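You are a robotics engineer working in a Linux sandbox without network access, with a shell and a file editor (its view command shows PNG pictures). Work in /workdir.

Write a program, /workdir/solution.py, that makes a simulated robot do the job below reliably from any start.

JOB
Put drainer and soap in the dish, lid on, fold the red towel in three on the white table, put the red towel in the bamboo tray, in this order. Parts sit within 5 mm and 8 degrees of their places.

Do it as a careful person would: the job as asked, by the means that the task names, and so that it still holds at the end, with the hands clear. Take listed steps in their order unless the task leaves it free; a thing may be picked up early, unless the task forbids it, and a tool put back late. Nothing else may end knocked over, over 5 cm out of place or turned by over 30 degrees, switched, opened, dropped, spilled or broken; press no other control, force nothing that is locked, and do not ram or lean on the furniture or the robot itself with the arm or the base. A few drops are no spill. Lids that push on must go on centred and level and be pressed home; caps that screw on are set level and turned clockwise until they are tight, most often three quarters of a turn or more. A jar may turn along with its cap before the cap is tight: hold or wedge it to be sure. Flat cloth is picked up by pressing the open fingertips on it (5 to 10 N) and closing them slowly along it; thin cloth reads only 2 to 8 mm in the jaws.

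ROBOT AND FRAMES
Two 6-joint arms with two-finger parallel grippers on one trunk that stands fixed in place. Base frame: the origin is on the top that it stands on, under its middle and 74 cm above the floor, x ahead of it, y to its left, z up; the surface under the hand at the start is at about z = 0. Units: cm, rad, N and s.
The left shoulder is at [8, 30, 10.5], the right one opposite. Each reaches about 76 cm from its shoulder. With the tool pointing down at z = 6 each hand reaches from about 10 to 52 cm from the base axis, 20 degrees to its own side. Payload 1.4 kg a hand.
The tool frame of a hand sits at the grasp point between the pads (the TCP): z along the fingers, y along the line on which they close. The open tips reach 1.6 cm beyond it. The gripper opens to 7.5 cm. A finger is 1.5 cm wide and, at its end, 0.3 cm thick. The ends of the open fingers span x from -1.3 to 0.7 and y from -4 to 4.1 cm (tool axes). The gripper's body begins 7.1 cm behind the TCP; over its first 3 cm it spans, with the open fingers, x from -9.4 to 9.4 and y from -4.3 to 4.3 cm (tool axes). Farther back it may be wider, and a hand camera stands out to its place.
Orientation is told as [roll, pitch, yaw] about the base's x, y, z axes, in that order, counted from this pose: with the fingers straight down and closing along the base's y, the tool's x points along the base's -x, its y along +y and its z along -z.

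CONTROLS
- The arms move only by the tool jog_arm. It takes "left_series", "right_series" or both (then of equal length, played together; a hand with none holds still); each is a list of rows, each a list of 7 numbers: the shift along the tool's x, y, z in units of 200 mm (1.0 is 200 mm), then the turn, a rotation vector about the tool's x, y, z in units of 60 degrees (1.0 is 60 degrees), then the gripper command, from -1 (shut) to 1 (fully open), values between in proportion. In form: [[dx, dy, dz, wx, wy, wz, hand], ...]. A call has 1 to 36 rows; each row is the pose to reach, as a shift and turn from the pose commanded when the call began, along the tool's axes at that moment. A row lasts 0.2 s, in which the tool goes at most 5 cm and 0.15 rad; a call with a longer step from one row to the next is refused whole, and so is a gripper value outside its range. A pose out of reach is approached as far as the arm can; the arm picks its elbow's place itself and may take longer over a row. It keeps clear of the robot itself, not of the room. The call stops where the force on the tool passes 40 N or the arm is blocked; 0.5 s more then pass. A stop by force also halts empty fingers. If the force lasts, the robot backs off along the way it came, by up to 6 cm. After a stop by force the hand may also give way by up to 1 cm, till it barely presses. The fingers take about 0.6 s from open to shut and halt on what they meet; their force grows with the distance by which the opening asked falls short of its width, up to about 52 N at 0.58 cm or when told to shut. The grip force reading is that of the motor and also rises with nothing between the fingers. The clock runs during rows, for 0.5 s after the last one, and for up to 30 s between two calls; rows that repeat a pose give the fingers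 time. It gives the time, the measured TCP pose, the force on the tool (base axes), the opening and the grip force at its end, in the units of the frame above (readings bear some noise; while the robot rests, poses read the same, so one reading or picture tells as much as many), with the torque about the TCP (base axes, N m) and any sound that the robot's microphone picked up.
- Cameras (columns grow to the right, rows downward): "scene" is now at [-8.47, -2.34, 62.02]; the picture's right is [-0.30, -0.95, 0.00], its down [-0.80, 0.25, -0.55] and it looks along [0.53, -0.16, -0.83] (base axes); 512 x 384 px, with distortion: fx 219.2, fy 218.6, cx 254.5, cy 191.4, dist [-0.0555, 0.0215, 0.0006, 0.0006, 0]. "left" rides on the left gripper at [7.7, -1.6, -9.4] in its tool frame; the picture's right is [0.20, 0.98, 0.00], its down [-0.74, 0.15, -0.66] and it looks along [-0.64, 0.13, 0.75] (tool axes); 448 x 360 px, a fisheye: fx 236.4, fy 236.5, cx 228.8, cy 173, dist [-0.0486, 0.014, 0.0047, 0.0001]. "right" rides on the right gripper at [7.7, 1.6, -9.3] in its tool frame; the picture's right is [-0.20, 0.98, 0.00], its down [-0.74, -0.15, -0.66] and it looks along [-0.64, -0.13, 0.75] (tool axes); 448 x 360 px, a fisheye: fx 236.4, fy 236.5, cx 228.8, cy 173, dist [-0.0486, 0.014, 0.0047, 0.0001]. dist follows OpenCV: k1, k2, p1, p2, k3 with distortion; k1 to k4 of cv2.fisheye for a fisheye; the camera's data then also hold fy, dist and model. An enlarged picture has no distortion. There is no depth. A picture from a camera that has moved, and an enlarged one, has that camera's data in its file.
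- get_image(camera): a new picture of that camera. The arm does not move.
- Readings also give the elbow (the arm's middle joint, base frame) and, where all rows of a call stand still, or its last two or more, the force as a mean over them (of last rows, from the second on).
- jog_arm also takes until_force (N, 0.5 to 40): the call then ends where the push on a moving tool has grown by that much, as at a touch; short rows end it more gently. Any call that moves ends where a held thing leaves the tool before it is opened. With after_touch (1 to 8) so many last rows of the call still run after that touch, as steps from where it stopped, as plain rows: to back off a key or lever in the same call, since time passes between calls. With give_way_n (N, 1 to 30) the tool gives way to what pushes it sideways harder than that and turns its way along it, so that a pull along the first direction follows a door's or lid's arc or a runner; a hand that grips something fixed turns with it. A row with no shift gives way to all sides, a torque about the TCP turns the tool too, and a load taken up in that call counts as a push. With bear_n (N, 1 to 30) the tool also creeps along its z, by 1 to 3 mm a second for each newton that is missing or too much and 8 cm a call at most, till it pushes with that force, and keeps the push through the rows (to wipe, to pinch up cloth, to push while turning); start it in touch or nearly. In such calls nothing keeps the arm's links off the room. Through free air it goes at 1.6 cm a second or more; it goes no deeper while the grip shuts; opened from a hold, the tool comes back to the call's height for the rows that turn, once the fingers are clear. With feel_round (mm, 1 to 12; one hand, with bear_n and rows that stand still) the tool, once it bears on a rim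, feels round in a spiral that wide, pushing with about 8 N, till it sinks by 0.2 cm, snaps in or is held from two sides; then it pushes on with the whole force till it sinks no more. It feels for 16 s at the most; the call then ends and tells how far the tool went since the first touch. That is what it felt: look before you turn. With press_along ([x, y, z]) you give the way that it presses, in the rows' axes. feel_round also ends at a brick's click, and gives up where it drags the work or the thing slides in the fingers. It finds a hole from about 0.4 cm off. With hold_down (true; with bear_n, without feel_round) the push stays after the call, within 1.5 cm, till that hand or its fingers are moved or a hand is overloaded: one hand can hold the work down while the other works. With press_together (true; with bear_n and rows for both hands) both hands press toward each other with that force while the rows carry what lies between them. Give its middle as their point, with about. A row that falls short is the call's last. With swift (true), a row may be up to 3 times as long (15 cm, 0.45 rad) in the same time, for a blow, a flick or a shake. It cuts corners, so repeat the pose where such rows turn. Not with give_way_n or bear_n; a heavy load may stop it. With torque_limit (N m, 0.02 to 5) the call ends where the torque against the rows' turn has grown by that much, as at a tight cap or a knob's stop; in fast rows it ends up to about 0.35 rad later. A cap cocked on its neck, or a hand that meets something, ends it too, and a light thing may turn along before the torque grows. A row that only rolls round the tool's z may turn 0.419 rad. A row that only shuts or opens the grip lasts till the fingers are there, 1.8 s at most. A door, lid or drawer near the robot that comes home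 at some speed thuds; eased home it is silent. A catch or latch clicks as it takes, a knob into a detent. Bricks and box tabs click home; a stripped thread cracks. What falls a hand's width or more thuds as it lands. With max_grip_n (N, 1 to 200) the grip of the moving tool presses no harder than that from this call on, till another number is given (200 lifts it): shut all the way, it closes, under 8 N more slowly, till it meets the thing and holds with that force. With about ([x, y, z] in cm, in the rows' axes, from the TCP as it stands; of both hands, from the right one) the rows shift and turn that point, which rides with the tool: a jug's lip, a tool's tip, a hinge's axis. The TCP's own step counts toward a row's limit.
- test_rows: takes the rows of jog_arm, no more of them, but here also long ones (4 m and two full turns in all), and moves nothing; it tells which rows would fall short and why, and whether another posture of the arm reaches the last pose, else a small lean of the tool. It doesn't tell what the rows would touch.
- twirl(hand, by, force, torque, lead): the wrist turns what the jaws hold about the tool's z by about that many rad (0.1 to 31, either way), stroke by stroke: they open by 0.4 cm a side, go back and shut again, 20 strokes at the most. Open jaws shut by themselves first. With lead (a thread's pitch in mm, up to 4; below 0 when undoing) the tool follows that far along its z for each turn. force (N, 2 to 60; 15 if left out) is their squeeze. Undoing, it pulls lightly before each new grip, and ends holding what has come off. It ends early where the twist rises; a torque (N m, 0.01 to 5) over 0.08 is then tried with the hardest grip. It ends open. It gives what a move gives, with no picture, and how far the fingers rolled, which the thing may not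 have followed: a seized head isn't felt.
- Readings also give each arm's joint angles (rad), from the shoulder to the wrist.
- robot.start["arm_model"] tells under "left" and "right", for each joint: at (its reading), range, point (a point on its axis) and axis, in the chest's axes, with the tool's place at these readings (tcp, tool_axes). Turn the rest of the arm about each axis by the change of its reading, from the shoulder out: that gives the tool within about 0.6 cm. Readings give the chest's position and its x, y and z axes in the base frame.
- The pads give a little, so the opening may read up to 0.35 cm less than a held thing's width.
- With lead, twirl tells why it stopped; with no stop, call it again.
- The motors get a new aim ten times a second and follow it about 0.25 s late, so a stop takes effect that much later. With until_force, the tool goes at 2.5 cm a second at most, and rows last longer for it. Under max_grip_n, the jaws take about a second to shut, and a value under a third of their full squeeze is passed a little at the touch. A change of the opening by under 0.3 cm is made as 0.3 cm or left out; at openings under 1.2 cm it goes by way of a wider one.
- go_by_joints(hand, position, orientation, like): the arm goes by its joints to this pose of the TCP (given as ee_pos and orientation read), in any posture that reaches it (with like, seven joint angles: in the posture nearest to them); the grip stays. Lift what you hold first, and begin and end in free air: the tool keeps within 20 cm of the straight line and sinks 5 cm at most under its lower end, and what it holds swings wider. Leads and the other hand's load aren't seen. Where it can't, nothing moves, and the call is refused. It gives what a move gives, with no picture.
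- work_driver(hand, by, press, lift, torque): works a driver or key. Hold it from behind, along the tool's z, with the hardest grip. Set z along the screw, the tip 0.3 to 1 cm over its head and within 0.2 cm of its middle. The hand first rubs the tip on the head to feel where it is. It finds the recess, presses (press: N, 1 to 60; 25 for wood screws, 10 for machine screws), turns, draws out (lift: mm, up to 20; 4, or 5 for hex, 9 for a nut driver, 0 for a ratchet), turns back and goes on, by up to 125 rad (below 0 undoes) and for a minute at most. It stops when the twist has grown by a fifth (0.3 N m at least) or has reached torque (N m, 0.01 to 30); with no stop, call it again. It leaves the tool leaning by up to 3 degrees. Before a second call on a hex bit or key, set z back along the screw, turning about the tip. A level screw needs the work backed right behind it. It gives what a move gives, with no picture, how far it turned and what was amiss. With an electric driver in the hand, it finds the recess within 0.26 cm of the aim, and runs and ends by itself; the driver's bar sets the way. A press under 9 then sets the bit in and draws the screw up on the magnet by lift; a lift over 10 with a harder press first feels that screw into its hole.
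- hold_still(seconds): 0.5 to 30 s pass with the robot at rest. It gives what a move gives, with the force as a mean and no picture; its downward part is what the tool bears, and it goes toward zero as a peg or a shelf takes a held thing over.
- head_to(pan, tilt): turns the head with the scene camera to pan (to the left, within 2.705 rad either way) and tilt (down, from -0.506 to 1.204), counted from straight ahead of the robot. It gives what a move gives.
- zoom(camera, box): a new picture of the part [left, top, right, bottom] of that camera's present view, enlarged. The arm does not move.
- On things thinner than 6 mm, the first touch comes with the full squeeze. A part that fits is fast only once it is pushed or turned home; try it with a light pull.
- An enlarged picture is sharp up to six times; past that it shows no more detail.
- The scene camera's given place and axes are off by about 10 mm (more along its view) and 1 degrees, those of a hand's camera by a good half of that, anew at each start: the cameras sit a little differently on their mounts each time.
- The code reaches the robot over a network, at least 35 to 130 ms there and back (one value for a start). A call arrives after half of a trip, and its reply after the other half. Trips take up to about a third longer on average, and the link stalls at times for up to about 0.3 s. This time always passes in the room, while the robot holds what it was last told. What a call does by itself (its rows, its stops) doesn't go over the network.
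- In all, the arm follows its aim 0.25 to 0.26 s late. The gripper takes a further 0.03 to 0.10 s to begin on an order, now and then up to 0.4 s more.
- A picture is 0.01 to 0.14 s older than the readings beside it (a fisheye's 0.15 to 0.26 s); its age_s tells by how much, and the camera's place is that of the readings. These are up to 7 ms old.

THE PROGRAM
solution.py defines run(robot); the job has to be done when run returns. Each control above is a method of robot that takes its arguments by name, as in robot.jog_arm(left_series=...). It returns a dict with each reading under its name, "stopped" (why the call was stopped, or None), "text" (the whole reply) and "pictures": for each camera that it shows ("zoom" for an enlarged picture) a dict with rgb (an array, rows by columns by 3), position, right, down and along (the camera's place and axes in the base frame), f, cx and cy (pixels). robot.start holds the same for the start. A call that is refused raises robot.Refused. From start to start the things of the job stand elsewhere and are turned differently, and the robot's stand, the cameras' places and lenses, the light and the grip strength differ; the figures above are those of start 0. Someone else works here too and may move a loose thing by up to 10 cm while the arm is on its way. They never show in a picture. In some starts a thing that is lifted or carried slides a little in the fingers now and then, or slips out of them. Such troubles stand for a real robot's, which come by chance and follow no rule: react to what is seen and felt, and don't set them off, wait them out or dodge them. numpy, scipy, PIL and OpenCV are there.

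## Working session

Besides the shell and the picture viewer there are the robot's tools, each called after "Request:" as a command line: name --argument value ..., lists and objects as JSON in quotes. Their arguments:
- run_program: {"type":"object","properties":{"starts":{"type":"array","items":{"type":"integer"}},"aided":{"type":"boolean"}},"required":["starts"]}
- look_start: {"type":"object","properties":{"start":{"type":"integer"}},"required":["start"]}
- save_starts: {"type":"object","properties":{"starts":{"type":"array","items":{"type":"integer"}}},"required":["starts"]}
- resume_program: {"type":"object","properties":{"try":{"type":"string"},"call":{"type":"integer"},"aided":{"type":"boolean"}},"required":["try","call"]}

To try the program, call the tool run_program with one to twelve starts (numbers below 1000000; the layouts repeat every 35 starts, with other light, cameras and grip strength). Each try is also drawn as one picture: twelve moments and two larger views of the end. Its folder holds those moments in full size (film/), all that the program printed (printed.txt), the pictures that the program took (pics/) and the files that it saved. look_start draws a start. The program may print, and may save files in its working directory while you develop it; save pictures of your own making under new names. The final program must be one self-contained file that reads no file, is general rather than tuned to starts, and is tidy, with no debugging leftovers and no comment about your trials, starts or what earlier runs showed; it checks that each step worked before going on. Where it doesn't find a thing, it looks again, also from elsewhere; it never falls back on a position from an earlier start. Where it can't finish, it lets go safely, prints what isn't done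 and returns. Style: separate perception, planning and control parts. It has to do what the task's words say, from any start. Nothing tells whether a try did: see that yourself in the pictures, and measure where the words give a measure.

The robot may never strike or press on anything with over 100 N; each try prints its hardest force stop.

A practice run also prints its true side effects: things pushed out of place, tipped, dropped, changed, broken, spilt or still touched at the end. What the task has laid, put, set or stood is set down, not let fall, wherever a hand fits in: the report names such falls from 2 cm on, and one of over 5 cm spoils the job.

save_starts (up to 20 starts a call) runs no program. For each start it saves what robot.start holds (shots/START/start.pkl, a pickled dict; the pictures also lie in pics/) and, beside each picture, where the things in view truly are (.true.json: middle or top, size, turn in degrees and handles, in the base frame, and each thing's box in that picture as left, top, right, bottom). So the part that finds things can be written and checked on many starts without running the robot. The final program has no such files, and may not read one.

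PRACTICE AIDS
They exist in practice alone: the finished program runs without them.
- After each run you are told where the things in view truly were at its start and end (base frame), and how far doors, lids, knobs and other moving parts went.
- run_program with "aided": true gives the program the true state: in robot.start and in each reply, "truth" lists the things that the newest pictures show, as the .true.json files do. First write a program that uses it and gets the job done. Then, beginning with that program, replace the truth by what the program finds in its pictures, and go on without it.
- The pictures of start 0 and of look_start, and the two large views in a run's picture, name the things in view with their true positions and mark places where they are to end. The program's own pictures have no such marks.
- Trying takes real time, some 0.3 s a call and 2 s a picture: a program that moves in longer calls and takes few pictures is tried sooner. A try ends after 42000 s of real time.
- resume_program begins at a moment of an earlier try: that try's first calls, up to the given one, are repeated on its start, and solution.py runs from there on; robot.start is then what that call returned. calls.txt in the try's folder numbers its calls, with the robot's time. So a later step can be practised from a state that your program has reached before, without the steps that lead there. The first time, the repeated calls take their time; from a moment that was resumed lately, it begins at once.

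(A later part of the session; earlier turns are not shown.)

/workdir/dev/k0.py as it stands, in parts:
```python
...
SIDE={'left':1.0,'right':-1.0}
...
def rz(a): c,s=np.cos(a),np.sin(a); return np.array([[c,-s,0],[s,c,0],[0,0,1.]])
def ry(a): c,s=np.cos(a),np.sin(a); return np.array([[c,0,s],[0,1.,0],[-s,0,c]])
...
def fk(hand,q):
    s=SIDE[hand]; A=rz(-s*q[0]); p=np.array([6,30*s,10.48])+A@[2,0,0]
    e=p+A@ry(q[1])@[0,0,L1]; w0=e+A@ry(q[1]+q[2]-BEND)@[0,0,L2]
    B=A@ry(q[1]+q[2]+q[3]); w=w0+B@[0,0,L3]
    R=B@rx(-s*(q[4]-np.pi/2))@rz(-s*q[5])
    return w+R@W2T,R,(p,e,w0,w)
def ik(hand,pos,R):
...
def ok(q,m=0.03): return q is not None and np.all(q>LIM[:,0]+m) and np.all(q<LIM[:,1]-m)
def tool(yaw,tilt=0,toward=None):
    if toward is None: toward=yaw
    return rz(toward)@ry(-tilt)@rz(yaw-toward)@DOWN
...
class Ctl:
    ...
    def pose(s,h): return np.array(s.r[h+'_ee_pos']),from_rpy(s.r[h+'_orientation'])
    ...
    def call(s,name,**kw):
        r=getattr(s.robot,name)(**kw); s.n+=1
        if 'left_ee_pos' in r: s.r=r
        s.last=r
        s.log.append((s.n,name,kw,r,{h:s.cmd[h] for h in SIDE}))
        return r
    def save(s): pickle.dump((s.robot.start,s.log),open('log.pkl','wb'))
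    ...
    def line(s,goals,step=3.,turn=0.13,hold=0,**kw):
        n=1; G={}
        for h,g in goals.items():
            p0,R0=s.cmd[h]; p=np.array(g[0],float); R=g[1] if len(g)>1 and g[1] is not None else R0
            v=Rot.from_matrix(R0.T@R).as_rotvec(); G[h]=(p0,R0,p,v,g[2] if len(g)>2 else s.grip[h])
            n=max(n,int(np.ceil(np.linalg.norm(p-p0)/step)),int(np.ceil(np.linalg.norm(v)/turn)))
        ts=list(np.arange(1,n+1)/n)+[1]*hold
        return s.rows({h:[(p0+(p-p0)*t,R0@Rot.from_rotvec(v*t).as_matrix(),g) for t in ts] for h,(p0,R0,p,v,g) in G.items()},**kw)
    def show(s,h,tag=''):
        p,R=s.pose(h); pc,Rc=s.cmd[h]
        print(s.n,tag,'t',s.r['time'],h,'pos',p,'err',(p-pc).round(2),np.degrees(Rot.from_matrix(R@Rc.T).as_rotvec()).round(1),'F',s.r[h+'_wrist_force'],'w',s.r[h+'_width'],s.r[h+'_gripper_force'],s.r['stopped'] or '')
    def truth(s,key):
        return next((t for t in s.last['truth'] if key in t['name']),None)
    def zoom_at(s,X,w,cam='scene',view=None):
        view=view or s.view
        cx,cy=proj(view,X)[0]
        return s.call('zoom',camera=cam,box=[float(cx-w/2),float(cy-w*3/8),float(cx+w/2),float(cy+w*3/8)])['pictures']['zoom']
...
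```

```bash
cd /workdir; cat >> dev/k0.py <<'E'
BAND=np.array([0.006,0.013,0.010,0.011,0.002,0.006])
def unit(v): v=np.array(v,float); return v/np.linalg.norm(v)
def azim(h,p): return np.arctan2(p[1]-30*SIDE[h],p[0]-6)
def good(h,p,R,m=0.06):
    q=ik(h,np.array(p,float),R); return ok(q,m) and q[2]>0.5
def lean(h,p,R):
    a=azim(h,p)
    for t in np.arange(0,1.7,0.03):
        R2=rz(a)@ry(-t)@rz(-a)@R
        if good(h,p,R2): return R2
    print('no lean',h,p); return R
def pinch_pose(h,xy,close,prefer=None):
    best=None
    for yaw in (close+np.pi/2,close-np.pi/2):
        for t in np.arange(-0.9,0.91,0.05):
            R=tool(yaw,t)
            if good(h,[*xy,0.5],R) and good(h,[*xy,5],R):
                q=ik(h,np.array([*xy,2]),R); cost=abs(t)+0.05*abs(q[5])+(0.3*abs(np.angle(np.exp(1j*(yaw-prefer)))) if prefer is not None else 0)
                if best is None or cost<best[0]: best=(cost,R,yaw,t)
    return best
def smooth_path(c,h,pts,R_end=None,grip=None):
    p0,R0=c.cmd[h]; out=[]; n=len(pts)
    v=Rot.from_matrix(R0.T@R_end).as_rotvec() if R_end is not None else np.zeros(3)
    for i,p in enumerate(pts):
        out.append((np.array(p,float),lean(h,p,R0@Rot.from_rotvec(v*(i+1)/n).as_matrix()),c.grip[h] if grip is None else grip))
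    return out
def play(c,paths,**kw):
    hs=list(paths); out={h:[] for h in hs}; prev={h:c.cmd[h] for h in hs}
    for i in range(len(paths[hs[0]])):
        k=1
        for h in hs:
            p,R,g=paths[h][i]; k=max(k,int(np.ceil(np.linalg.norm(p-prev[h][0])/4.9)),int(np.ceil(Rot.from_matrix(prev[h][1].T@R).magnitude()/0.148)))
        for h in hs:
            p,R,g=paths[h][i]; p0,R0=prev[h]; v=Rot.from_matrix(R0.T@R).as_rotvec()
            out[h]+=[(p0+(p-p0)*t,R0@Rot.from_rotvec(v*t).as_matrix(),g) for t in np.arange(1,k+1)/k]; prev[h]=(p,R)
    return c.rows(out,**kw)
def seg(a,b,n): return [np.array(a,float)+(np.array(b,float)-a)*t for t in np.arange(1,n+1)/n]
def resync(c,h,q_before):
    q=c.q(h); d=q-q_before; c.cmd[h]=fk(h,q+BAND*np.clip(d/0.01,-1,1))[:2]
def settle(c,goals,grip=None):
    rows={}
    for h,(p,R) in goals.items():
        qt=ik(h,np.array(p,float),R); q=c.q(h); qc=ik(h,*c.cmd[h]); d=qt-q
        rows[h]=(*fk(h,qt+BAND*np.clip(d/0.004,-1,1))[:2],c.grip[h] if grip is None else grip)
    return c.line(rows,step=2)
E
cat > dev/exp/cl.py <<'E'
def notes(r): return [l for l in r['text'].split('\n') if not l.startswith(('left_','right_','chest','head','time')) and 'joints allow' not in l]
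def corners(c,tag=''):
    t=c.truth('towel'); print(c.n,tag,'t',c.r['time'],'real %.0f'%(time.time()-T0),t and (t['own_corners'],t['lies_open'],t['top_z'])); return np.array(t['own_corners']) if t else None
def pinch2(c,spec,w=4.5,zs=3.6,bear=6):
    # spec: hand -> (xy, closing angle)
    g=w/3.75-1; Rs={}
    for h,(xy,close) in spec.items():
        _,Rs[h],yaw,t=pinch_pose(h,xy,close,prefer=-SIDE[h]*0.8); print(h,'pinch',xy.round(1),'yaw %.2f tilt %.2f'%(yaw,t))
    play(c,{h:smooth_path(c,h,seg(c.cmd[h][0],[*spec[h][0],8.5],8),Rs[h],g) for h in spec})
    settle(c,{h:([*spec[h][0],zs],Rs[h]) for h in spec})
    for h in spec: c.show(h,'near')
    r=c.rows({h:[(*c.cmd[h],g)]*2+[(*c.cmd[h],-1)]*2 for h in spec},bear_n=bear); print(notes(r))
    q0={h:c.q(h) for h in spec}
    for h in spec: c.show(h,'shut'); c.cmd[h]=(c.pose(h)[0]-[0,0,1.5],c.cmd[h][1])
    c.line({h:(c.cmd[h][0]+[0,0,5],) for h in spec},step=2.5)
    for h in spec: c.show(h,'lift'); resync(c,h,q0[h]); c.call('get_image',camera=h)
    return Rs
def variant(v,C,a,b):
    ang=lambda d:np.arctan2(d[1],d[0]); d=unit(a+b)
    return [(C+1.5*a+1.55*b,ang(b)),(C+1.5*a+2.7*b,ang(b)),(C+1.55*a+1.5*b,ang(a)),(C+2.25*d,ang(d)),(C+2.5*d,ang(a-b)),(C+2.7*a+1.5*b,ang(a))][v]
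def park(c,hs=SIDE):
    play(c,{h:smooth_path(c,h,seg(c.cmd[h][0],[24,32*SIDE[h],22],8),tool(0,0.6)) for h in hs})
def release(c,hs,w=3.5):
    c.line({h:(c.cmd[h][0],None,w/3.75-1) for h in hs})
    for h in hs: c.call('get_image',camera=h)
    play(c,{h:smooth_path(c,h,seg(c.cmd[h][0],c.cmd[h][0]+[0,0,7],3)) for h in hs})
def flatten(c,yc=3.,xn=8.5,L=45.):
    C=corners(c,'start')[:,:2]
    e=unit(C[2]-C[3]); n=np.array([e[1],-e[0]]); n*=np.sign(n[1])
    d3=unit(e+n*0.75); d2=unit(-e+n*0.75)
    pinch2(c,{'right':(C[3]+2.5*d3,np.arctan2(d3[1],d3[0])+1.2),'left':(C[2]+2.5*d2,np.arctan2(d2[1],d2[0]))},zs=4.5)
    corners(c,'pinched')
    half=13.
    hang={h:tool(-SIDE[h]*0.5,1.5) for h in SIDE}
    play(c,{h:smooth_path(c,h,seg(c.cmd[h][0],[38,yc+SIDE[h]*half,22],8)+seg([38,yc+SIDE[h]*half,22],[xn+L+3,yc+SIDE[h]*half,L+4],8),hang[h]) for h in SIDE})
    c.call('get_image',camera='scene'); corners(c,'hang')
    for h in SIDE: c.show(h)
    play(c,{h:smooth_path(c,h,seg(c.cmd[h][0],[xn+4,yc+SIDE[h]*half,4],15)+seg([xn+4,yc+SIDE[h]*half,4],[xn+1.5,yc+SIDE[h]*half,2.2],2),tool(-SIDE[h]*1.0,0.3)) for h in SIDE})
    for h in SIDE: c.show(h)
    corners(c,'laid')
    release(c,SIDE); park(c)
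    c.zoom_at([28,yc,0],230); return corners(c,'flat')
def fold(c,v,pair,other,frac,zend,Lflap):
    C=corners(c,'before fold')[:,:2]
    A=sorted([C[i] for i in pair],key=lambda p:-p[1]); B=other
    b=unit(np.mean(B,0)-np.mean(A,0)); a=unit(A[1]-A[0])
    spec={'left':variant(v,A[0],a,b),'right':variant(v,A[1],-a,b)}
    Rs=pinch2(c,spec,zs=3.6); corners(c,'pinched')
    paths={}
    for h in SIDE:
        p=c.cmd[h][0]; ln=Lflap-(spec[h][0]-np.mean(A,0))@b; ctr=spec[h][0]+b*ln
        pts=[[*(ctr-b*ln*np.cos(t)),zend+(ln*0.8)*np.sin(t)] for t in np.linspace(0.45,np.pi,11)]
        paths[h]=smooth_path(c,h,pts)
    play(c,paths); corners(c,'folded')
    for h in SIDE: c.show(h)
    release(c,SIDE); park(c)
    c.zoom_at([30,3,0],200); corners(c,'released')
T0=time.time()
E
cat > dev/exp/e4.py <<'E'
def run(robot):
    c=Ctl(robot); c.last=robot.start
    v=int(os.getcwd().split('start')[-1])//35%6; print('variant',v)
    try:
        c.call('head_to',pan=0,tilt=1.0); c.view=c.call('get_image',camera='scene')['pictures']['scene']
        C=flatten(c)[:,:2]
        fold(c,v,(0,1),C[2:],0,2.4,15)
        fold(c,v,(2,3),C[:2],0,2.8,14.5)
    finally: c.save()
E
cat dev/k0.py dev/exp/cl.py dev/exp/e4.py > solution.py
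```

```text
(no output)
```

Request:
run_program --starts '[22,57,92,127,162,197]' --aided true

```text
start 22: the program ran to its end; ended at 51 s after 43 calls; force stops 0; side effects: none; picture: runs/009_start22/film.png
truly, at the start (base frame, cm): teal soap dish middle [40.7, -32.2, 0.7], turned 68.0 degrees; slatted soap drainer middle [54.8, -23.7, 0.7], turned -55.0 degrees; purple soap bar middle [40.3, -18.0, 1.0], turned 157.0 degrees; teal china lid middle [19.0, -24.3, 3.2], turned 99.0 degrees; red towel middle [36.9, 2.7, 1.9], its own corners [[49.1, 10.4, 0.3], [33.4, 8.9, 0.4], [17.2, -0.2, 3.1], [43.8, -9.5, 0.3]], 32% lying open; white table top [31.4, 6.0, 0.0], turned 81.0 degrees; bamboo tray inside top [47.0, 38.8, 0.6], turned 67.0 degrees; bamboo tray middle [47.0, 38.8, 1.4], turned 67.0 degrees
truly, at the end (base frame, cm): teal soap dish middle [40.7, -32.2, 0.7], turned 68.0 degrees; slatted soap drainer middle [54.8, -23.7, 0.7], turned -55.0 degrees; purple soap bar middle [40.3, -18.0, 1.0], turned 157.0 degrees; teal china lid middle [19.0, -24.3, 3.2], turned 99.0 degrees; red towel middle [36.9, 2.7, 1.9], its own corners [[49.1, 10.4, 0.3], [33.4, 8.9, 0.4], [17.1, -0.1, 2.5], [43.8, -9.5, 0.3]], 32% lying open; white table top [31.4, 6.0, 0.0], turned 81.0 degrees; bamboo tray inside top [47.3, 39.3, 0.6], turned 66.0 degrees; bamboo tray middle [47.3, 39.3, 1.4], turned 66.0 degrees; lint roller middle [10.8, 66.1, 2.6], turned 85.0 degrees
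 0.92 12.07 19.48] [-15.8 -17.7  18. ] F [8.0, -1.0, 6.5] w 0.0 35.2 
20 shut t 26.6 right pos [39.43 -5.7  20.26] err [  5.43 -14.02  16.99] [  5.6 -20.8   1.8] F [-2.3, -1.8, -0.8] w 0.0 36.7 
21 lift t 27.5 left pos [46.45 21.33 25.06] err [-1.01  0.41 -0.7 ] [-16.2 -19.   17.9] F [-2.7, 0.5, -2.7] w 0.0 35.0 
22 lift t 27.5 right pos [37.91 -6.17 24.62] err [-1.52 -0.47  0.86] [  5.9 -21.3   2.1] F [-4.9, -4.6, -7.0] w 0.0 36.6 
23 pinched t 27.5 real 75 ([[49.1, 10.4, 0.3], [33.4, 8.9, 0.4], [17.1, -0.1, 2.5], [43.8, -9.5, 0.3]], 0.32, 6.1)
24 folded t 29.8 real 81 ([[49.1, 10.4, 0.3], [33.4, 8.9, 0.4], [17.1, -0.1, 2.5], [43.8, -9.5, 0.3]], 0.32, 6.1)
24  t 29.8 left pos [41.64  2.34 14.24] err [16.2  21.75 11.84] [-0.3 -0.  -0.4] F [-3.6, 2.9, -2.9] w 0.0 35.0 
24  t 29.8 right pos [30.74  2.85  9.14] err [7.74 9.72 6.74] [ 0.1  0.2 -0.1] F [4.8, 6.0, 0.7] w 0.0 37.0 
30 released t 35.4 real 93 ([[49.1, 10.4, 0.3], [33.4, 8.9, 0.4], [17.1, -0.1, 2.5], [43.8, -9.5, 0.3]], 0.32, 6.1)
30 before fold t 35.4 real 93 ([[49.1, 10.4, 0.3], [33.4, 8.9, 0.4], [17.1, -0.1, 2.5], [43.8, -9.5, 0.3]], 0.32, 6.1)
left pinch [19.4  0.6] yaw -0.64 tilt 0.00
right pinch [43.3 -7.8] yaw -0.64 tilt 0.00
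32 near t 38.2 left pos [37.55 21.76 17.93] err [18.34 21.07 14.97] [ -6.7 -12.6  11.7] F [9.5, -0.6, 4.5] w 4.5 0.0 
32 near t 38.2 right pos [41.23 -7.56 16.07] err [-2.13  0.41 13.25] [ -2.4 -17.9  13.4] F [0.2, 0.0, 3.0] w 4.5 0.1 
[]
33 shut t 39.8 left pos [37.71 21.66 17.07] err [18.5  20.97 14.11] [ -6.5 -12.6  11.6] F [6.3, -1.2, 4.4] w 0.0 39.4 
33 shut t 39.8 right pos [41.45 -7.63 15.23] err [-1.91  0.34 12.41] [ -2.1 -17.4  13.1] F [3.2, 2.9, 3.0] w 0.0 36.8 
34 lift t 40.9 left pos [36.67 22.05 21.72] err [-1.04  0.39  1.15] [ -6.7 -13.1  11.6] F [-3.7, 0.5, -4.0] w 0.0 39.2 
35 lift t 40.9 right pos [40.36 -7.68 19.63] err [-1.09 -0.05  0.9 ] [ -1.9 -17.7  13.3] F [-7.5, -5.8, -7.1] w 0.0 36.4 
36 pinched t 40.9 real 106 ([[49.1, 10.4, 0.3], [33.4, 8.9, 0.4], [17.1, -0.1, 2.5], [43.8, -9.5, 0.3]], 0.32, 6.1)
37 folded t 44.8 real 111 ([[49.1, 10.4, 0.3], [33.4, 8.9, 0.4], [17.1, -0.1, 2.5], [43.8, -9.5, 0.3]], 0.32, 6.1)
37  t 44.8 left pos [39.81 27.55  3.28] err [0.34 0.11 0.48] [ 0.5 -1.2  0.2] F [0.7, -0.4, 2.6] w 0.0 38.9 
37  t 44.8 right pos [54.43  6.68  4.17] err [ 0.14 -0.25  1.37] [ 0.7 -0.8  0.2] F [-0.4, -0.9, 2.3] w 0.0 36.6 
43 released t 50.8 real 124 ([[49.1, 10.4, 0.3], [33.4, 8.9, 0.4], [17.1, -0.1, 2.5], [43.8, -9.5, 0.3]], 0.32, 6.1)

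start 57: the program ran to its end; ended at 52 s after 43 calls; force stops 0; side effects: none; picture: runs/009_start57/film.png
truly, at the start (base frame, cm): teal soap dish middle [40.7, -32.2, 0.7], turned 68.0 degrees; slatted soap drainer middle [54.8, -23.7, 0.7], turned -55.0 degrees; purple soap bar middle [40.3, -18.0, 1.0], turned 157.0 degrees; teal china lid middle [19.0, -24.3, 3.2], turned 99.0 degrees; red towel middle [36.9, 2.7, 1.9], its own corners [[49.1, 10.4, 0.3], [33.4, 8.9, 0.4], [17.2, -0.2, 3.1], [43.8, -9.5, 0.3]], 32% lying open; white table top [31.4, 6.0, 0.0], turned 81.0 degrees; bamboo tray inside top [47.0, 38.8, 0.6], turned 67.0 degrees; bamboo tray middle [47.0, 38.8, 1.4], turned 67.0 degrees
truly, at the end (base frame, cm): teal soap dish middle [40.7, -32.2, 0.7], turned 68.0 degrees; slatted soap drainer middle [54.8, -23.7, 0.7], turned -55.0 degrees; purple soap bar middle [40.3, -18.0, 1.0], turned 157.0 degrees; teal china lid middle [19.0, -24.3, 3.2], turned 99.0 degrees; red towel middle [36.9, 2.7, 1.8], its own corners [[49.1, 10.4, 0.3], [33.4, 8.9, 0.4], [16.7, -0.5, 0.3], [43.8, -9.6, 0.3]], 33% lying open; white table top [31.4, 6.0, 0.0], turned 81.0 degrees; bamboo tray inside top [47.0, 38.8, 0.6], turned 67.0 degrees; bamboo tray middle [47.0, 38.8, 1.4], turned 67.0 degrees; lint roller middle [10.8, 66.1, 2.6], turned 85.0 degrees
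1.53 12.6  20.12] [-16.5 -19.6  17.7] F [5.9, -0.3, 5.9] w 0.0 36.4 
20 shut t 27.1 right pos [38.98 -6.49 19.75] err [  5.8  -13.73  16.69] [  6.2 -21.    2.1] F [-4.4, -2.5, -2.3] w 0.0 39.2 
21 lift t 28.1 left pos [46.02 21.01 26.07] err [-1.35  0.48 -0.33] [-16.7 -20.4  17.8] F [-9.7, 0.0, -9.6] w 0.0 35.7 
22 lift t 28.1 right pos [37.49 -6.9  23.92] err [-1.49 -0.41  0.67] [  6.5 -21.2   2.3] F [-4.2, -3.3, -5.2] w 0.0 39.4 
23 pinched t 28.1 real 78 ([[49.1, 10.4, 0.3], [33.4, 8.9, 0.4], [17.0, -0.2, 2.4], [43.8, -9.5, 0.3]], 0.32, 6.1)
24 folded t 30.2 real 86 ([[49.1, 10.4, 0.3], [33.4, 8.9, 0.4], [17.0, -0.2, 2.4], [43.8, -9.5, 0.3]], 0.32, 6.1)
24  t 30.2 left pos [41.95  2.72 13.24] err [15.85 21.2  10.84] [-0.3 -0.1 -0.6] F [-1.4, 1.1, -3.6] w 0.0 35.9 
24  t 30.2 right pos [31.66  4.09  7.26] err [ 7.98 10.03  4.86] [-0.3  0.3  0. ] F [3.8, 4.6, 1.8] w 0.0 39.2 
30 released t 35.7 real 99 ([[49.1, 10.4, 0.3], [33.4, 8.9, 0.4], [17.0, -0.2, 2.4], [43.8, -9.5, 0.3]], 0.32, 6.1)
30 before fold t 35.7 real 99 ([[49.1, 10.4, 0.3], [33.4, 8.9, 0.4], [17.0, -0.2, 2.4], [43.8, -9.5, 0.3]], 0.32, 6.1)
left pinch [20.   1.5] yaw -0.64 tilt 0.00
right pinch [44.  -6.8] yaw -0.64 tilt 0.00
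32 near t 39.2 left pos [20.18  1.69  3.46] err [0.42 0.2  0.49] [-0.3 -0.9  0.4] F [0.2, 0.4, 3.5] w 4.51 0.1 
32 near t 39.2 right pos [43.93 -7.04  3.21] err [ 0.14 -0.43  0.41] [-0.  -0.6  0.1] F [2.3, -0.4, 2.2] w 4.51 0.0 
['stops so far: 1']
33 shut t 42.0 left pos [20.15  1.66  2.14] err [ 0.39  0.17 -0.83] [-0.5 -1.1  0.3] F [2.1, -1.5, 7.7] w 0.0 32.2 
33 shut t 42.0 right pos [43.95 -6.96  1.94] err [ 0.16 -0.35 -0.86] [ 0.1 -0.8  0.2] F [3.6, 0.2, 7.5] w 0.0 34.6 
34 lift t 42.9 left pos [20.18  1.78  5.14] err [ 0.03  0.12 -0.5 ] [ 0.8 -0.3  0.3] F [-0.3, 3.0, -2.8] w 0.0 31.9 
35 lift t 42.9 right pos [43.67 -7.09  4.85] err [-0.28 -0.13 -0.59] [-0.5  0.2  0.2] F [-3.5, -2.7, -2.0] w 0.0 35.1 
36 pinched t 42.9 real 137 ([[49.1, 10.4, 0.3], [33.4, 8.9, 0.4], [16.7, -0.5, 0.3], [43.8, -9.6, 0.3]], 0.33, 6.1)
37 folded t 45.8 real 144 ([[49.1, 10.4, 0.3], [33.4, 8.9, 0.4], [16.7, -0.5, 0.3], [43.8, -9.6, 0.3]], 0.33, 6.1)
37  t 45.8 left pos [38.8  26.35  3.26] err [ 0.01 -0.18  0.46] [ 0.4 -0.5 -0.5] F [0.4, -1.1, 3.2] w 0.0 32.2 
37  t 45.8 right pos [54.04  6.13  4.09] err [0.51 0.25 1.29] [ 0.6 -1.4 -0.2] F [2.0, -0.2, -0.6] w 0.0 34.6 
43 released t 51.9 real 156 ([[49.1, 10.4, 0.3], [33.4, 8.9, 0.4], [16.7, -0.5, 0.3], [43.8, -9.6, 0.3]], 0.33, 6.1)

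start 92: the program ran to its end; ended at 54 s after 43 calls; force stops 0; side effects: none; picture: runs/009_start92/film.png
truly, at the start (base frame, cm): teal soap dish middle [40.7, -32.2, 0.7], turned 68.0 degrees; slatted soap drainer middle [54.8, -23.7, 0.7], turned -55.0 degrees; purple soap bar middle [40.3, -18.0, 1.0], turned 157.0 degrees; teal china lid middle [19.0, -24.3, 3.2], turned 99.0 degrees; red towel middle [36.9, 2.7, 1.9], its own corners [[49.1, 10.4, 0.3], [33.4, 8.9, 0.4], [17.2, -0.2, 3.1], [43.8, -9.5, 0.3]], 32% lying open; white table top [31.4, 6.0, 0.0], turned 81.0 degrees; bamboo tray inside top [47.0, 38.8, 0.6], turned 67.0 degrees; bamboo tray middle [47.0, 38.8, 1.4], turned 67.0 degrees
truly, at the end (base frame, cm): teal soap dish middle [40.7, -32.2, 0.7], turned 68.0 degrees; slatted soap drainer middle [54.8, -23.7, 0.7], turned -55.0 degrees; purple soap bar middle [40.3, -18.0, 1.0], turned 157.0 degrees; teal china lid middle [19.0, -24.3, 3.2], turned 99.0 degrees; red towel middle [36.9, 2.7, 1.9], its own corners [[49.1, 10.4, 0.3], [33.4, 8.9, 0.4], [17.1, -0.2, 2.4], [43.8, -9.5, 0.3]], 32% lying open; white table top [31.4, 6.0, 0.0], turned 81.0 degrees; bamboo tray inside top [47.5, 39.1, 0.6], turned 67.0 degrees; bamboo tray middle [47.5, 39.1, 1.4], turned 67.0 degrees; succulent middle [-6.0, -49.7, 5.3], turned 81.0 degrees; lint roller middle [10.8, 66.1, 2.6], turned 85.0 degrees
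14 11.6  20.2 ] [-23.3 -17.2  31.3] F [2.0, -0.8, 2.4] w 0.0 38.8 
20 shut t 28.0 right pos [38.89 -5.01 20.65] err [  5.15 -12.93  17.39] [ 18.6 -14.2 -28.5] F [-3.2, -2.1, -1.7] w 0.0 37.8 
21 lift t 29.0 left pos [46.63 21.14 26.27] err [-1.04  0.67 -0.22] [-23.6 -18.5  30.9] F [0.1, -0.9, 1.2] w 0.0 38.6 
22 lift t 29.0 right pos [37.65 -6.13 24.51] err [-1.24 -1.12  0.36] [ 18.5 -14.1 -28.3] F [-6.7, -5.1, -8.6] w 0.0 38.1 
23 pinched t 29.0 real 90 ([[49.1, 10.4, 0.3], [33.4, 8.9, 0.4], [17.1, -0.2, 2.4], [43.8, -9.5, 0.3]], 0.32, 6.1)
24 folded t 30.8 real 94 ([[49.1, 10.4, 0.3], [33.4, 8.9, 0.4], [17.1, -0.2, 2.4], [43.8, -9.5, 0.3]], 0.32, 6.1)
24  t 30.8 left pos [45.37  9.52 12.12] err [19.92 28.94  9.72] [-1.  -0.3 -0.4] F [-0.1, 0.4, 2.3] w 0.0 39.1 
24  t 30.8 right pos [33.23  7.45  6.5 ] err [10.23 14.44  4.1 ] [0.8 0.3 0.6] F [-1.5, -1.8, 0.7] w 0.0 38.1 
30 released t 36.3 real 110 ([[49.1, 10.4, 0.3], [33.4, 8.9, 0.4], [17.1, -0.2, 2.4], [43.8, -9.5, 0.3]], 0.32, 6.1)
30 before fold t 36.3 real 110 ([[49.1, 10.4, 0.3], [33.4, 8.9, 0.4], [17.1, -0.2, 2.4], [43.8, -9.5, 0.3]], 0.32, 6.1)
left pinch [19.5  0.5] yaw -1.91 tilt 0.00
right pinch [43.2 -7.8] yaw 1.24 tilt 0.00
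32 near t 40.1 left pos [38.23 29.1  13.79] err [18.99 28.53 10.82] [-13.1  -8.5  31.1] F [2.7, 0.6, 3.4] w 4.49 0.0 
32 near t 40.1 right pos [40.93  2.88  9.27] err [-2.53 10.81  5.39] [  7.4 -11.6 -17.5] F [4.4, 5.4, 2.5] w 4.49 0.1 
[]
33 shut t 41.8 left pos [38.38 28.94 12.82] err [19.14 28.37  9.85] [-12.5  -8.4  30.9] F [0.1, 0.0, 2.0] w 0.0 39.4 
33 shut t 41.8 right pos [41.18  3.02  8.77] err [-2.28 10.95  4.89] [  7.6 -11.8 -17.3] F [-3.6, -2.0, -0.1] w 0.0 39.5 
34 lift t 42.8 left pos [37.55 29.52 16.44] err [-0.83  0.58  0.12] [-12.   -7.4  31.1] F [-1.4, -1.9, -3.1] w 0.0 39.8 
35 lift t 42.8 right pos [40.33  2.28 13.92] err [-0.85 -0.74  1.65] [  8.4 -12.3 -17.2] F [5.1, 4.1, 2.0] w 0.0 39.0 
36 pinched t 42.8 real 125 ([[49.1, 10.4, 0.3], [33.4, 8.9, 0.4], [17.1, -0.2, 2.4], [43.8, -9.5, 0.3]], 0.32, 6.1)
37 folded t 47.3 real 132 ([[49.1, 10.4, 0.3], [33.4, 8.9, 0.4], [17.1, -0.2, 2.4], [43.8, -9.5, 0.3]], 0.32, 6.1)
37  t 47.3 left pos [39.64 27.13  3.7 ] err [ 0.13 -0.28  0.9 ] [ 0.5 -1.2  0.3] F [0.4, -1.1, 1.6] w 0.0 39.4 
37  t 47.3 right pos [54.4   7.    4.06] err [ 0.15 -0.    1.26] [ 1.  -0.6  0.1] F [6.1, 3.6, 2.5] w 0.0 38.7 
43 released t 53.6 real 146 ([[49.1, 10.4, 0.3], [33.4, 8.9, 0.4], [17.1, -0.2, 2.4], [43.8, -9.5, 0.3]], 0.32, 6.1)

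start 127: the program ran to its end; ended at 53 s after 43 calls; force stops 0; side effects: none; picture: runs/009_start127/film.png
truly, at the start (base frame, cm): teal soap dish middle [40.7, -32.2, 0.7], turned 68.0 degrees; slatted soap drainer middle [54.8, -23.7, 0.7], turned -55.0 degrees; purple soap bar middle [40.3, -18.0, 1.0], turned 157.0 degrees; teal china lid middle [19.0, -24.3, 3.2], turned 99.0 degrees; red towel middle [36.9, 2.7, 1.9], its own corners [[49.1, 10.4, 0.3], [33.4, 8.9, 0.4], [17.2, -0.2, 3.1], [43.8, -9.5, 0.3]], 32% lying open; white table top [31.4, 6.0, 0.0], turned 81.0 degrees; bamboo tray inside top [47.0, 38.8, 0.6], turned 67.0 degrees; bamboo tray middle [47.0, 38.8, 1.4], turned 67.0 degrees
truly, at the end (base frame, cm): teal soap dish middle [40.7, -32.2, 0.7], turned 68.0 degrees; slatted soap drainer middle [54.8, -23.7, 0.7], turned -55.0 degrees; purple soap bar middle [40.3, -18.0, 1.0], turned 157.0 degrees; teal china lid middle [19.0, -24.3, 3.2], turned 99.0 degrees; red towel middle [36.9, 2.7, 1.9], its own corners [[49.1, 10.4, 0.3], [33.4, 8.9, 0.4], [16.8, -0.2, 0.3], [43.8, -9.6, 0.3]], 33% lying open; white table top [31.4, 6.0, 0.0], turned 81.0 degrees; bamboo tray inside top [47.5, 39.4, 0.6], turned 67.0 degrees; bamboo tray middle [47.5, 39.4, 1.4], turned 67.0 degrees; lint roller middle [10.8, 66.1, 2.6], turned 85.0 degrees
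[ 1.   11.49 19.95] [-19.7 -18.3  24.4] F [1.5, 1.1, 1.4] w 0.0 38.9 
20 shut t 28.7 right pos [39.81 -6.01 20.97] err [  5.32 -13.47  17.74] [ 12.6 -17.5 -13.2] F [0.4, 0.6, 2.2] w 0.0 31.2 
21 lift t 29.8 left pos [47.07 21.16 26.34] err [-0.94  0.55  0.11] [-20.2 -19.8  24.4] F [-10.2, 1.1, -9.8] w 0.0 39.3 
22 lift t 29.8 right pos [38.5  -6.83 25.04] err [-1.31 -0.82  0.57] [ 12.7 -17.7 -13. ] F [-5.1, -4.7, -7.0] w 0.0 30.7 
23 pinched t 29.8 real 99 ([[49.1, 10.4, 0.3], [33.4, 8.9, 0.4], [16.8, -0.2, 0.3], [43.8, -9.6, 0.3]], 0.33, 6.1)
24 folded t 31.4 real 103 ([[49.1, 10.4, 0.3], [33.4, 8.9, 0.4], [16.8, -0.2, 0.3], [43.8, -9.6, 0.3]], 0.33, 6.1)
24  t 31.4 left pos [45.48  9.09 11.13] err [20.3  28.97  8.73] [-0.4 -0.  -0.5] F [0.1, -0.3, 1.9] w 0.0 38.7 
24  t 31.4 right pos [34.34  6.65  6.34] err [10.39 13.73  3.94] [ 0.8 -0.6 -0.3] F [-0.1, -0.9, 1.4] w 0.0 30.4 
30 released t 36.8 real 118 ([[49.1, 10.4, 0.3], [33.4, 8.9, 0.4], [16.8, -0.2, 0.3], [43.8, -9.6, 0.3]], 0.33, 6.1)
30 before fold t 36.8 real 118 ([[49.1, 10.4, 0.3], [33.4, 8.9, 0.4], [16.8, -0.2, 0.3], [43.8, -9.6, 0.3]], 0.33, 6.1)
left pinch [19.   0.5] yaw -1.28 tilt 0.00
right pinch [43.1 -7.4] yaw 0.30 tilt 0.00
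32 near t 40.2 left pos [40.6  32.06 14.47] err [21.87 31.54 11.51] [-11.  -12.5  26.2] F [1.6, 1.0, 2.6] w 4.51 0.0 
32 near t 40.2 right pos [43.33 -2.04 11.52] err [0.12 5.66 8.71] [  2.4 -14.5  -6.7] F [1.7, 2.6, 2.0] w 4.51 0.1 
[]
33 shut t 41.7 left pos [40.75 31.93 13.65] err [22.02 31.41 10.69] [-11.2 -12.7  26.4] F [4.0, 1.4, 3.5] w 0.0 31.0 
33 shut t 41.7 right pos [43.66 -1.96 10.54] err [0.45 5.74 7.73] [  2.6 -14.4  -6.6] F [-1.8, -0.4, 0.3] w 0.0 31.1 
34 lift t 42.7 left pos [39.77 32.18 17.35] err [-0.98  0.25  0.2 ] [-11.  -11.9  26.4] F [-1.8, -1.2, -3.8] w 0.0 31.1 
35 lift t 42.7 right pos [42.94 -2.34 13.61] err [-0.72 -0.38 -0.43] [  2.6 -14.5  -6.4] F [-0.2, 0.5, -1.0] w 0.0 31.3 
36 pinched t 42.7 real 131 ([[49.1, 10.4, 0.3], [33.4, 8.9, 0.4], [16.8, -0.2, 0.3], [43.8, -9.6, 0.3]], 0.33, 6.1)
37 folded t 46.9 real 139 ([[49.1, 10.4, 0.3], [33.4, 8.9, 0.4], [16.8, -0.2, 0.3], [43.8, -9.6, 0.3]], 0.33, 6.1)
37  t 46.9 left pos [39.48 27.87  3.57] err [0.03 0.18 0.77] [ 0.7 -0.7  0.3] F [-1.0, -1.3, 2.8] w 0.0 31.1 
37  t 46.9 right pos [53.67  6.58  4.05] err [-0.07 -0.05  1.25] [ 0.9 -0.5  0. ] F [1.6, -0.1, 1.2] w 0.0 31.2 
43 released t 52.9 real 154 ([[49.1, 10.4, 0.3], [33.4, 8.9, 0.4], [16.8, -0.2, 0.3], [43.8, -9.6, 0.3]], 0.33, 6.1)

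start 162: the program ran to its end; ended at 44 s after 43 calls; force stops 0; side effects: none; picture: runs/009_start162/film.png
truly, at the start (base frame, cm): teal soap dish middle [40.7, -32.2, 0.7], turned 68.0 degrees; slatted soap drainer middle [54.8, -23.7, 0.7], turned -55.0 degrees; purple soap bar middle [40.3, -18.0, 1.0], turned 157.0 degrees; teal china lid middle [19.0, -24.3, 3.2], turned 99.0 degrees; red towel middle [36.9, 2.7, 1.9], its own corners [[49.1, 10.4, 0.3], [33.4, 8.9, 0.4], [17.2, -0.2, 3.1], [43.8, -9.5, 0.3]], 32% lying open; white table top [31.4, 6.0, 0.0], turned 81.0 degrees; bamboo tray inside top [47.0, 38.8, 0.6], turned 67.0 degrees; bamboo tray middle [47.0, 38.8, 1.4], turned 67.0 degrees
truly, at the end (base frame, cm): teal soap dish middle [40.7, -32.2, 0.7], turned 68.0 degrees; slatted soap drainer middle [54.8, -23.7, 0.7], turned -55.0 degrees; purple soap bar middle [40.3, -18.0, 1.0], turned 157.0 degrees; teal china lid middle [19.0, -24.3, 3.2], turned 99.0 degrees; red towel middle [36.9, 2.7, 1.9], its own corners [[49.1, 10.4, 0.3], [33.4, 8.9, 0.4], [17.0, -0.2, 2.2], [43.8, -9.5, 0.3]], 32% lying open; white table top [31.4, 6.0, 0.0], turned 81.0 degrees; bamboo tray inside top [47.0, 38.8, 0.6], turned 67.0 degrees
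-0.34] [ -5.9 -23.7  -1.9] F [-7.1, 0.7, -5.9] w 0.0 38.4 
22 lift t 28.1 right pos [37.3  -9.34 24.05] err [-1.24 -1.16 -0.13] [ 23.5 -11.8 -40.4] F [2.1, 1.7, -0.1] w 0.0 32.5 
23 pinched t 28.1 real 79 ([[49.1, 10.4, 0.3], [33.4, 8.9, 0.4], [17.0, -0.2, 2.2], [43.8, -9.5, 0.3]], 0.32, 6.1)
24 folded t 31.5 real 85 ([[49.1, 10.4, 0.3], [33.4, 8.9, 0.4], [17.0, -0.2, 2.2], [43.8, -9.5, 0.3]], 0.32, 6.1)
24  t 31.5 left pos [ 31.5  -11.39  15.68] err [ 6.17  8.29 13.28] [-0.7 -0.1 -0.6] F [-5.6, 11.1, -6.5] w 0.0 38.3 
24  t 31.5 right pos [27.11 -3.62  8.67] err [2.89 3.57 6.27] [-0.5 -0.1 -0.4] F [1.8, 1.9, 0.7] w 0.0 32.2 
30 released t 34.4 real 94 ([[49.1, 10.4, 0.3], [33.4, 8.9, 0.4], [17.0, -0.2, 2.2], [43.8, -9.5, 0.3]], 0.32, 6.1)
30 before fold t 34.4 real 94 ([[49.1, 10.4, 0.3], [33.4, 8.9, 0.4], [17.0, -0.2, 2.2], [43.8, -9.5, 0.3]], 0.32, 6.1)
left pinch [19.4  0.5] yaw 0.30 tilt 0.00
right pinch [43.1 -7.1] yaw -4.42 tilt 0.00
32 near t 37.3 left pos [ 32.98 -11.07  13.89] err [ 13.43 -11.66  10.13] [ -7.4 -21.    9.8] F [5.6, -12.3, 5.0] w 4.49 0.1 
32 near t 37.3 right pos [28.58 -2.38  6.94] err [-14.56   4.97   3.63] [ 20.9 -14.1 -27.7] F [-0.1, 0.1, 0.9] w 4.49 0.0 
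['stops so far: 1']
33 shut t 38.9 left pos [ 33.23 -11.17  13.3 ] err [ 13.68 -11.76   9.54] [ -7.7 -20.9  10. ] F [5.0, -10.3, 4.3] w 0.0 35.0 
33 shut t 38.9 right pos [28.87 -2.09  6.07] err [-14.27   5.26   2.76] [ 20.9 -14.  -27.8] F [-2.5, -2.0, 0.9] w 0.0 32.3 
34 lift t 39.9 left pos [ 31.91 -10.61  17.61] err [-1.32  0.56  0.81] [ -8.  -20.9   9.9] F [-3.5, 5.4, -5.3] w 0.0 34.9 
35 lift t 39.9 right pos [27.49 -3.6   9.5 ] err [-1.38 -1.51 -0.07] [ 20.  -13.6 -27.6] F [0.9, 1.1, -2.6] w 0.0 32.4 
36 pinched t 39.9 real 106 ([[49.1, 10.4, 0.3], [33.4, 8.9, 0.4], [17.0, -0.2, 2.2], [43.8, -9.5, 0.3]], 0.32, 6.1)
37 folded t 40.7 real 107 ([[49.1, 10.4, 0.3], [33.4, 8.9, 0.4], [17.0, -0.2, 2.2], [43.8, -9.5, 0.3]], 0.32, 6.1)
37  t 40.7 left pos [ 31.95 -10.59  17.6 ] err [0. 0. 0.] [0. 0. 0.] F [0.3, 0.3, 0.2] w 0.0 35.1 stopped in row 1 (left hand): the arm was blocked (arm near the other arm); the commanded pose is now the measured one
37  t 40.7 right pos [27.52 -3.61  9.46] err [0. 0. 0.] [0. 0. 0.] F [-0.2, -0.3, -0.1] w 0.0 32.6 stopped in row 1 (left hand): the arm was blocked (arm near the other arm); the commanded pose is now the measured one
43 released t 43.4 real 115 ([[49.1, 10.4, 0.3], [33.4, 8.9, 0.4], [17.0, -0.2, 2.2], [43.8, -9.5, 0.3]], 0.32, 6.1)

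start 197: the program ran to its end; ended at 55 s after 43 calls; force stops 0; side effects: none; picture: runs/009_start197/film.png
truly, at the start (base frame, cm): teal soap dish middle [40.7, -32.2, 0.7], turned 68.0 degrees; slatted soap drainer middle [54.8, -23.7, 0.7], turned -55.0 degrees; purple soap bar middle [40.3, -18.0, 1.0], turned 157.0 degrees; teal china lid middle [19.0, -24.3, 3.2], turned 99.0 degrees; red towel middle [36.9, 2.7, 1.9], its own corners [[49.1, 10.4, 0.3], [33.4, 8.9, 0.4], [17.2, -0.2, 3.1], [43.8, -9.5, 0.3]], 32% lying open; white table top [31.4, 6.0, 0.0], turned 81.0 degrees; bamboo tray inside top [47.0, 38.8, 0.6], turned 67.0 degrees; bamboo tray middle [47.0, 38.8, 1.4], turned 67.0 degrees
truly, at the end (base frame, cm): teal soap dish middle [40.7, -32.2, 0.7], turned 68.0 degrees; slatted soap drainer middle [54.8, -23.7, 0.7], turned -55.0 degrees; purple soap bar middle [40.3, -18.0, 1.0], turned 157.0 degrees; teal china lid middle [19.0, -24.3, 3.2], turned 99.0 degrees; red towel middle [36.9, 2.7, 1.9], its own corners [[49.1, 10.4, 0.3], [33.4, 8.9, 0.4], [17.1, -0.1, 2.4], [43.8, -9.5, 0.3]], 32% lying open; white table top [31.4, 6.0, 0.0], turned 81.0 degrees; bamboo tray inside top [47.3, 39.0, 0.6], turned 67.0 degrees; bamboo tray middle [47.3, 39.0, 1.4], turned 67.0 degrees; succulent middle [-6.0, -49.7, 5.3], turned 81.0 degrees; lint roller middle [10.8, 66.1, 2.6], turned 85.0 degrees
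10.69 19.04] [-22.  -16.5  28.9] F [-5.0, 0.7, -3.0] w 0.0 35.4 
20 shut t 28.1 right pos [39.65 -5.23 20.84] err [  4.78 -13.26  17.59] [ 17.1 -13.1 -28.5] F [-0.1, -1.4, 1.1] w 0.0 39.3 
21 lift t 29.2 left pos [46.47 20.34 25.83] err [-1.34  0.88  0.49] [-22.5 -18.   28.7] F [-10.3, 1.5, -10.0] w 0.0 35.5 
22 lift t 29.2 right pos [38.41 -6.28 24.98] err [-1.24 -1.05  0.64] [ 17.2 -13.4 -28.5] F [-6.6, -6.1, -8.8] w 0.0 39.1 
23 pinched t 29.2 real 86 ([[49.1, 10.4, 0.3], [33.4, 8.9, 0.4], [17.1, -0.1, 2.4], [43.8, -9.5, 0.3]], 0.32, 6.1)
24 folded t 30.9 real 89 ([[49.1, 10.4, 0.3], [33.4, 8.9, 0.4], [17.1, -0.1, 2.4], [43.8, -9.5, 0.3]], 0.32, 6.1)
24  t 30.9 left pos [44.73 10.94 12.83] err [19.55 29.21 10.43] [-0.   1.1 -0.7] F [4.7, -1.4, 2.4] w 0.0 35.6 
24  t 30.9 right pos [35.16  4.75 10.58] err [11.96 12.84  8.18] [0.7 0.1 0.7] F [4.5, 3.0, 2.7] w 0.0 39.0 
30 released t 36.9 real 103 ([[49.1, 10.4, 0.3], [33.4, 8.9, 0.4], [17.1, -0.1, 2.4], [43.8, -9.5, 0.3]], 0.32, 6.1)
30 before fold t 36.9 real 103 ([[49.1, 10.4, 0.3], [33.4, 8.9, 0.4], [17.1, -0.1, 2.4], [43.8, -9.5, 0.3]], 0.32, 6.1)
left pinch [20.5  0.2] yaw -1.91 tilt 0.00
right pinch [42.2 -7.4] yaw 1.23 tilt 0.00
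32 near t 40.3 left pos [38.96 29.62 15.67] err [18.64 29.35 12.71] [-15.9  -9.8  39.7] F [2.7, 1.3, 2.9] w 4.51 0.1 
32 near t 40.3 right pos [40.35  0.22 14.28] err [-1.87  7.87 11.47] [ 11.  -14.4 -19.6] F [-0.6, 0.3, 2.5] w 4.51 0.1 
[]
33 shut t 42.1 left pos [39.17 29.37 14.75] err [18.85 29.1  11.79] [-16.  -10.   39.4] F [0.8, 0.9, 2.3] w 0.0 35.3 
33 shut t 42.1 right pos [40.6   0.37 13.1 ] err [-1.62  8.02 10.29] [ 10.8 -14.  -19.5] F [1.9, 3.2, 3.0] w 0.0 39.6 
34 lift t 43.4 left pos [38.23 30.15 18.55] err [-0.94  0.78  0.3 ] [-15.4  -9.4  39.6] F [-2.3, -1.0, -3.9] w 0.0 35.2 
35 lift t 43.4 right pos [39.59 -0.44 17.44] err [-1.01 -0.81  0.84] [ 10.9 -14.1 -19.2] F [-7.0, -7.8, -5.9] w 0.0 39.6 
36 pinched t 43.4 real 117 ([[49.1, 10.4, 0.3], [33.4, 8.9, 0.4], [17.1, -0.1, 2.4], [43.8, -9.5, 0.3]], 0.32, 6.1)
37 folded t 47.8 real 125 ([[49.1, 10.4, 0.3], [33.4, 8.9, 0.4], [17.1, -0.1, 2.4], [43.8, -9.5, 0.3]], 0.32, 6.1)
37  t 47.8 left pos [40.31 26.69  3.77] err [0.1  0.18 0.97] [ 0.9 -1.1  0.3] F [-0.3, -1.6, 2.0] w 0.0 35.2 
37  t 47.8 right pos [53.72  7.84  4.05] err [ 0.1  -0.1   1.25] [ 0.6 -0.3  0.2] F [-7.8, -7.1, -0.2] w 0.0 39.2 
43 released t 55.0 real 141 ([[49.1, 10.4, 0.3], [33.4, 8.9, 0.4], [17.1, -0.1, 2.4], [43.8, -9.5, 0.3]], 0.32, 6.1)
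```

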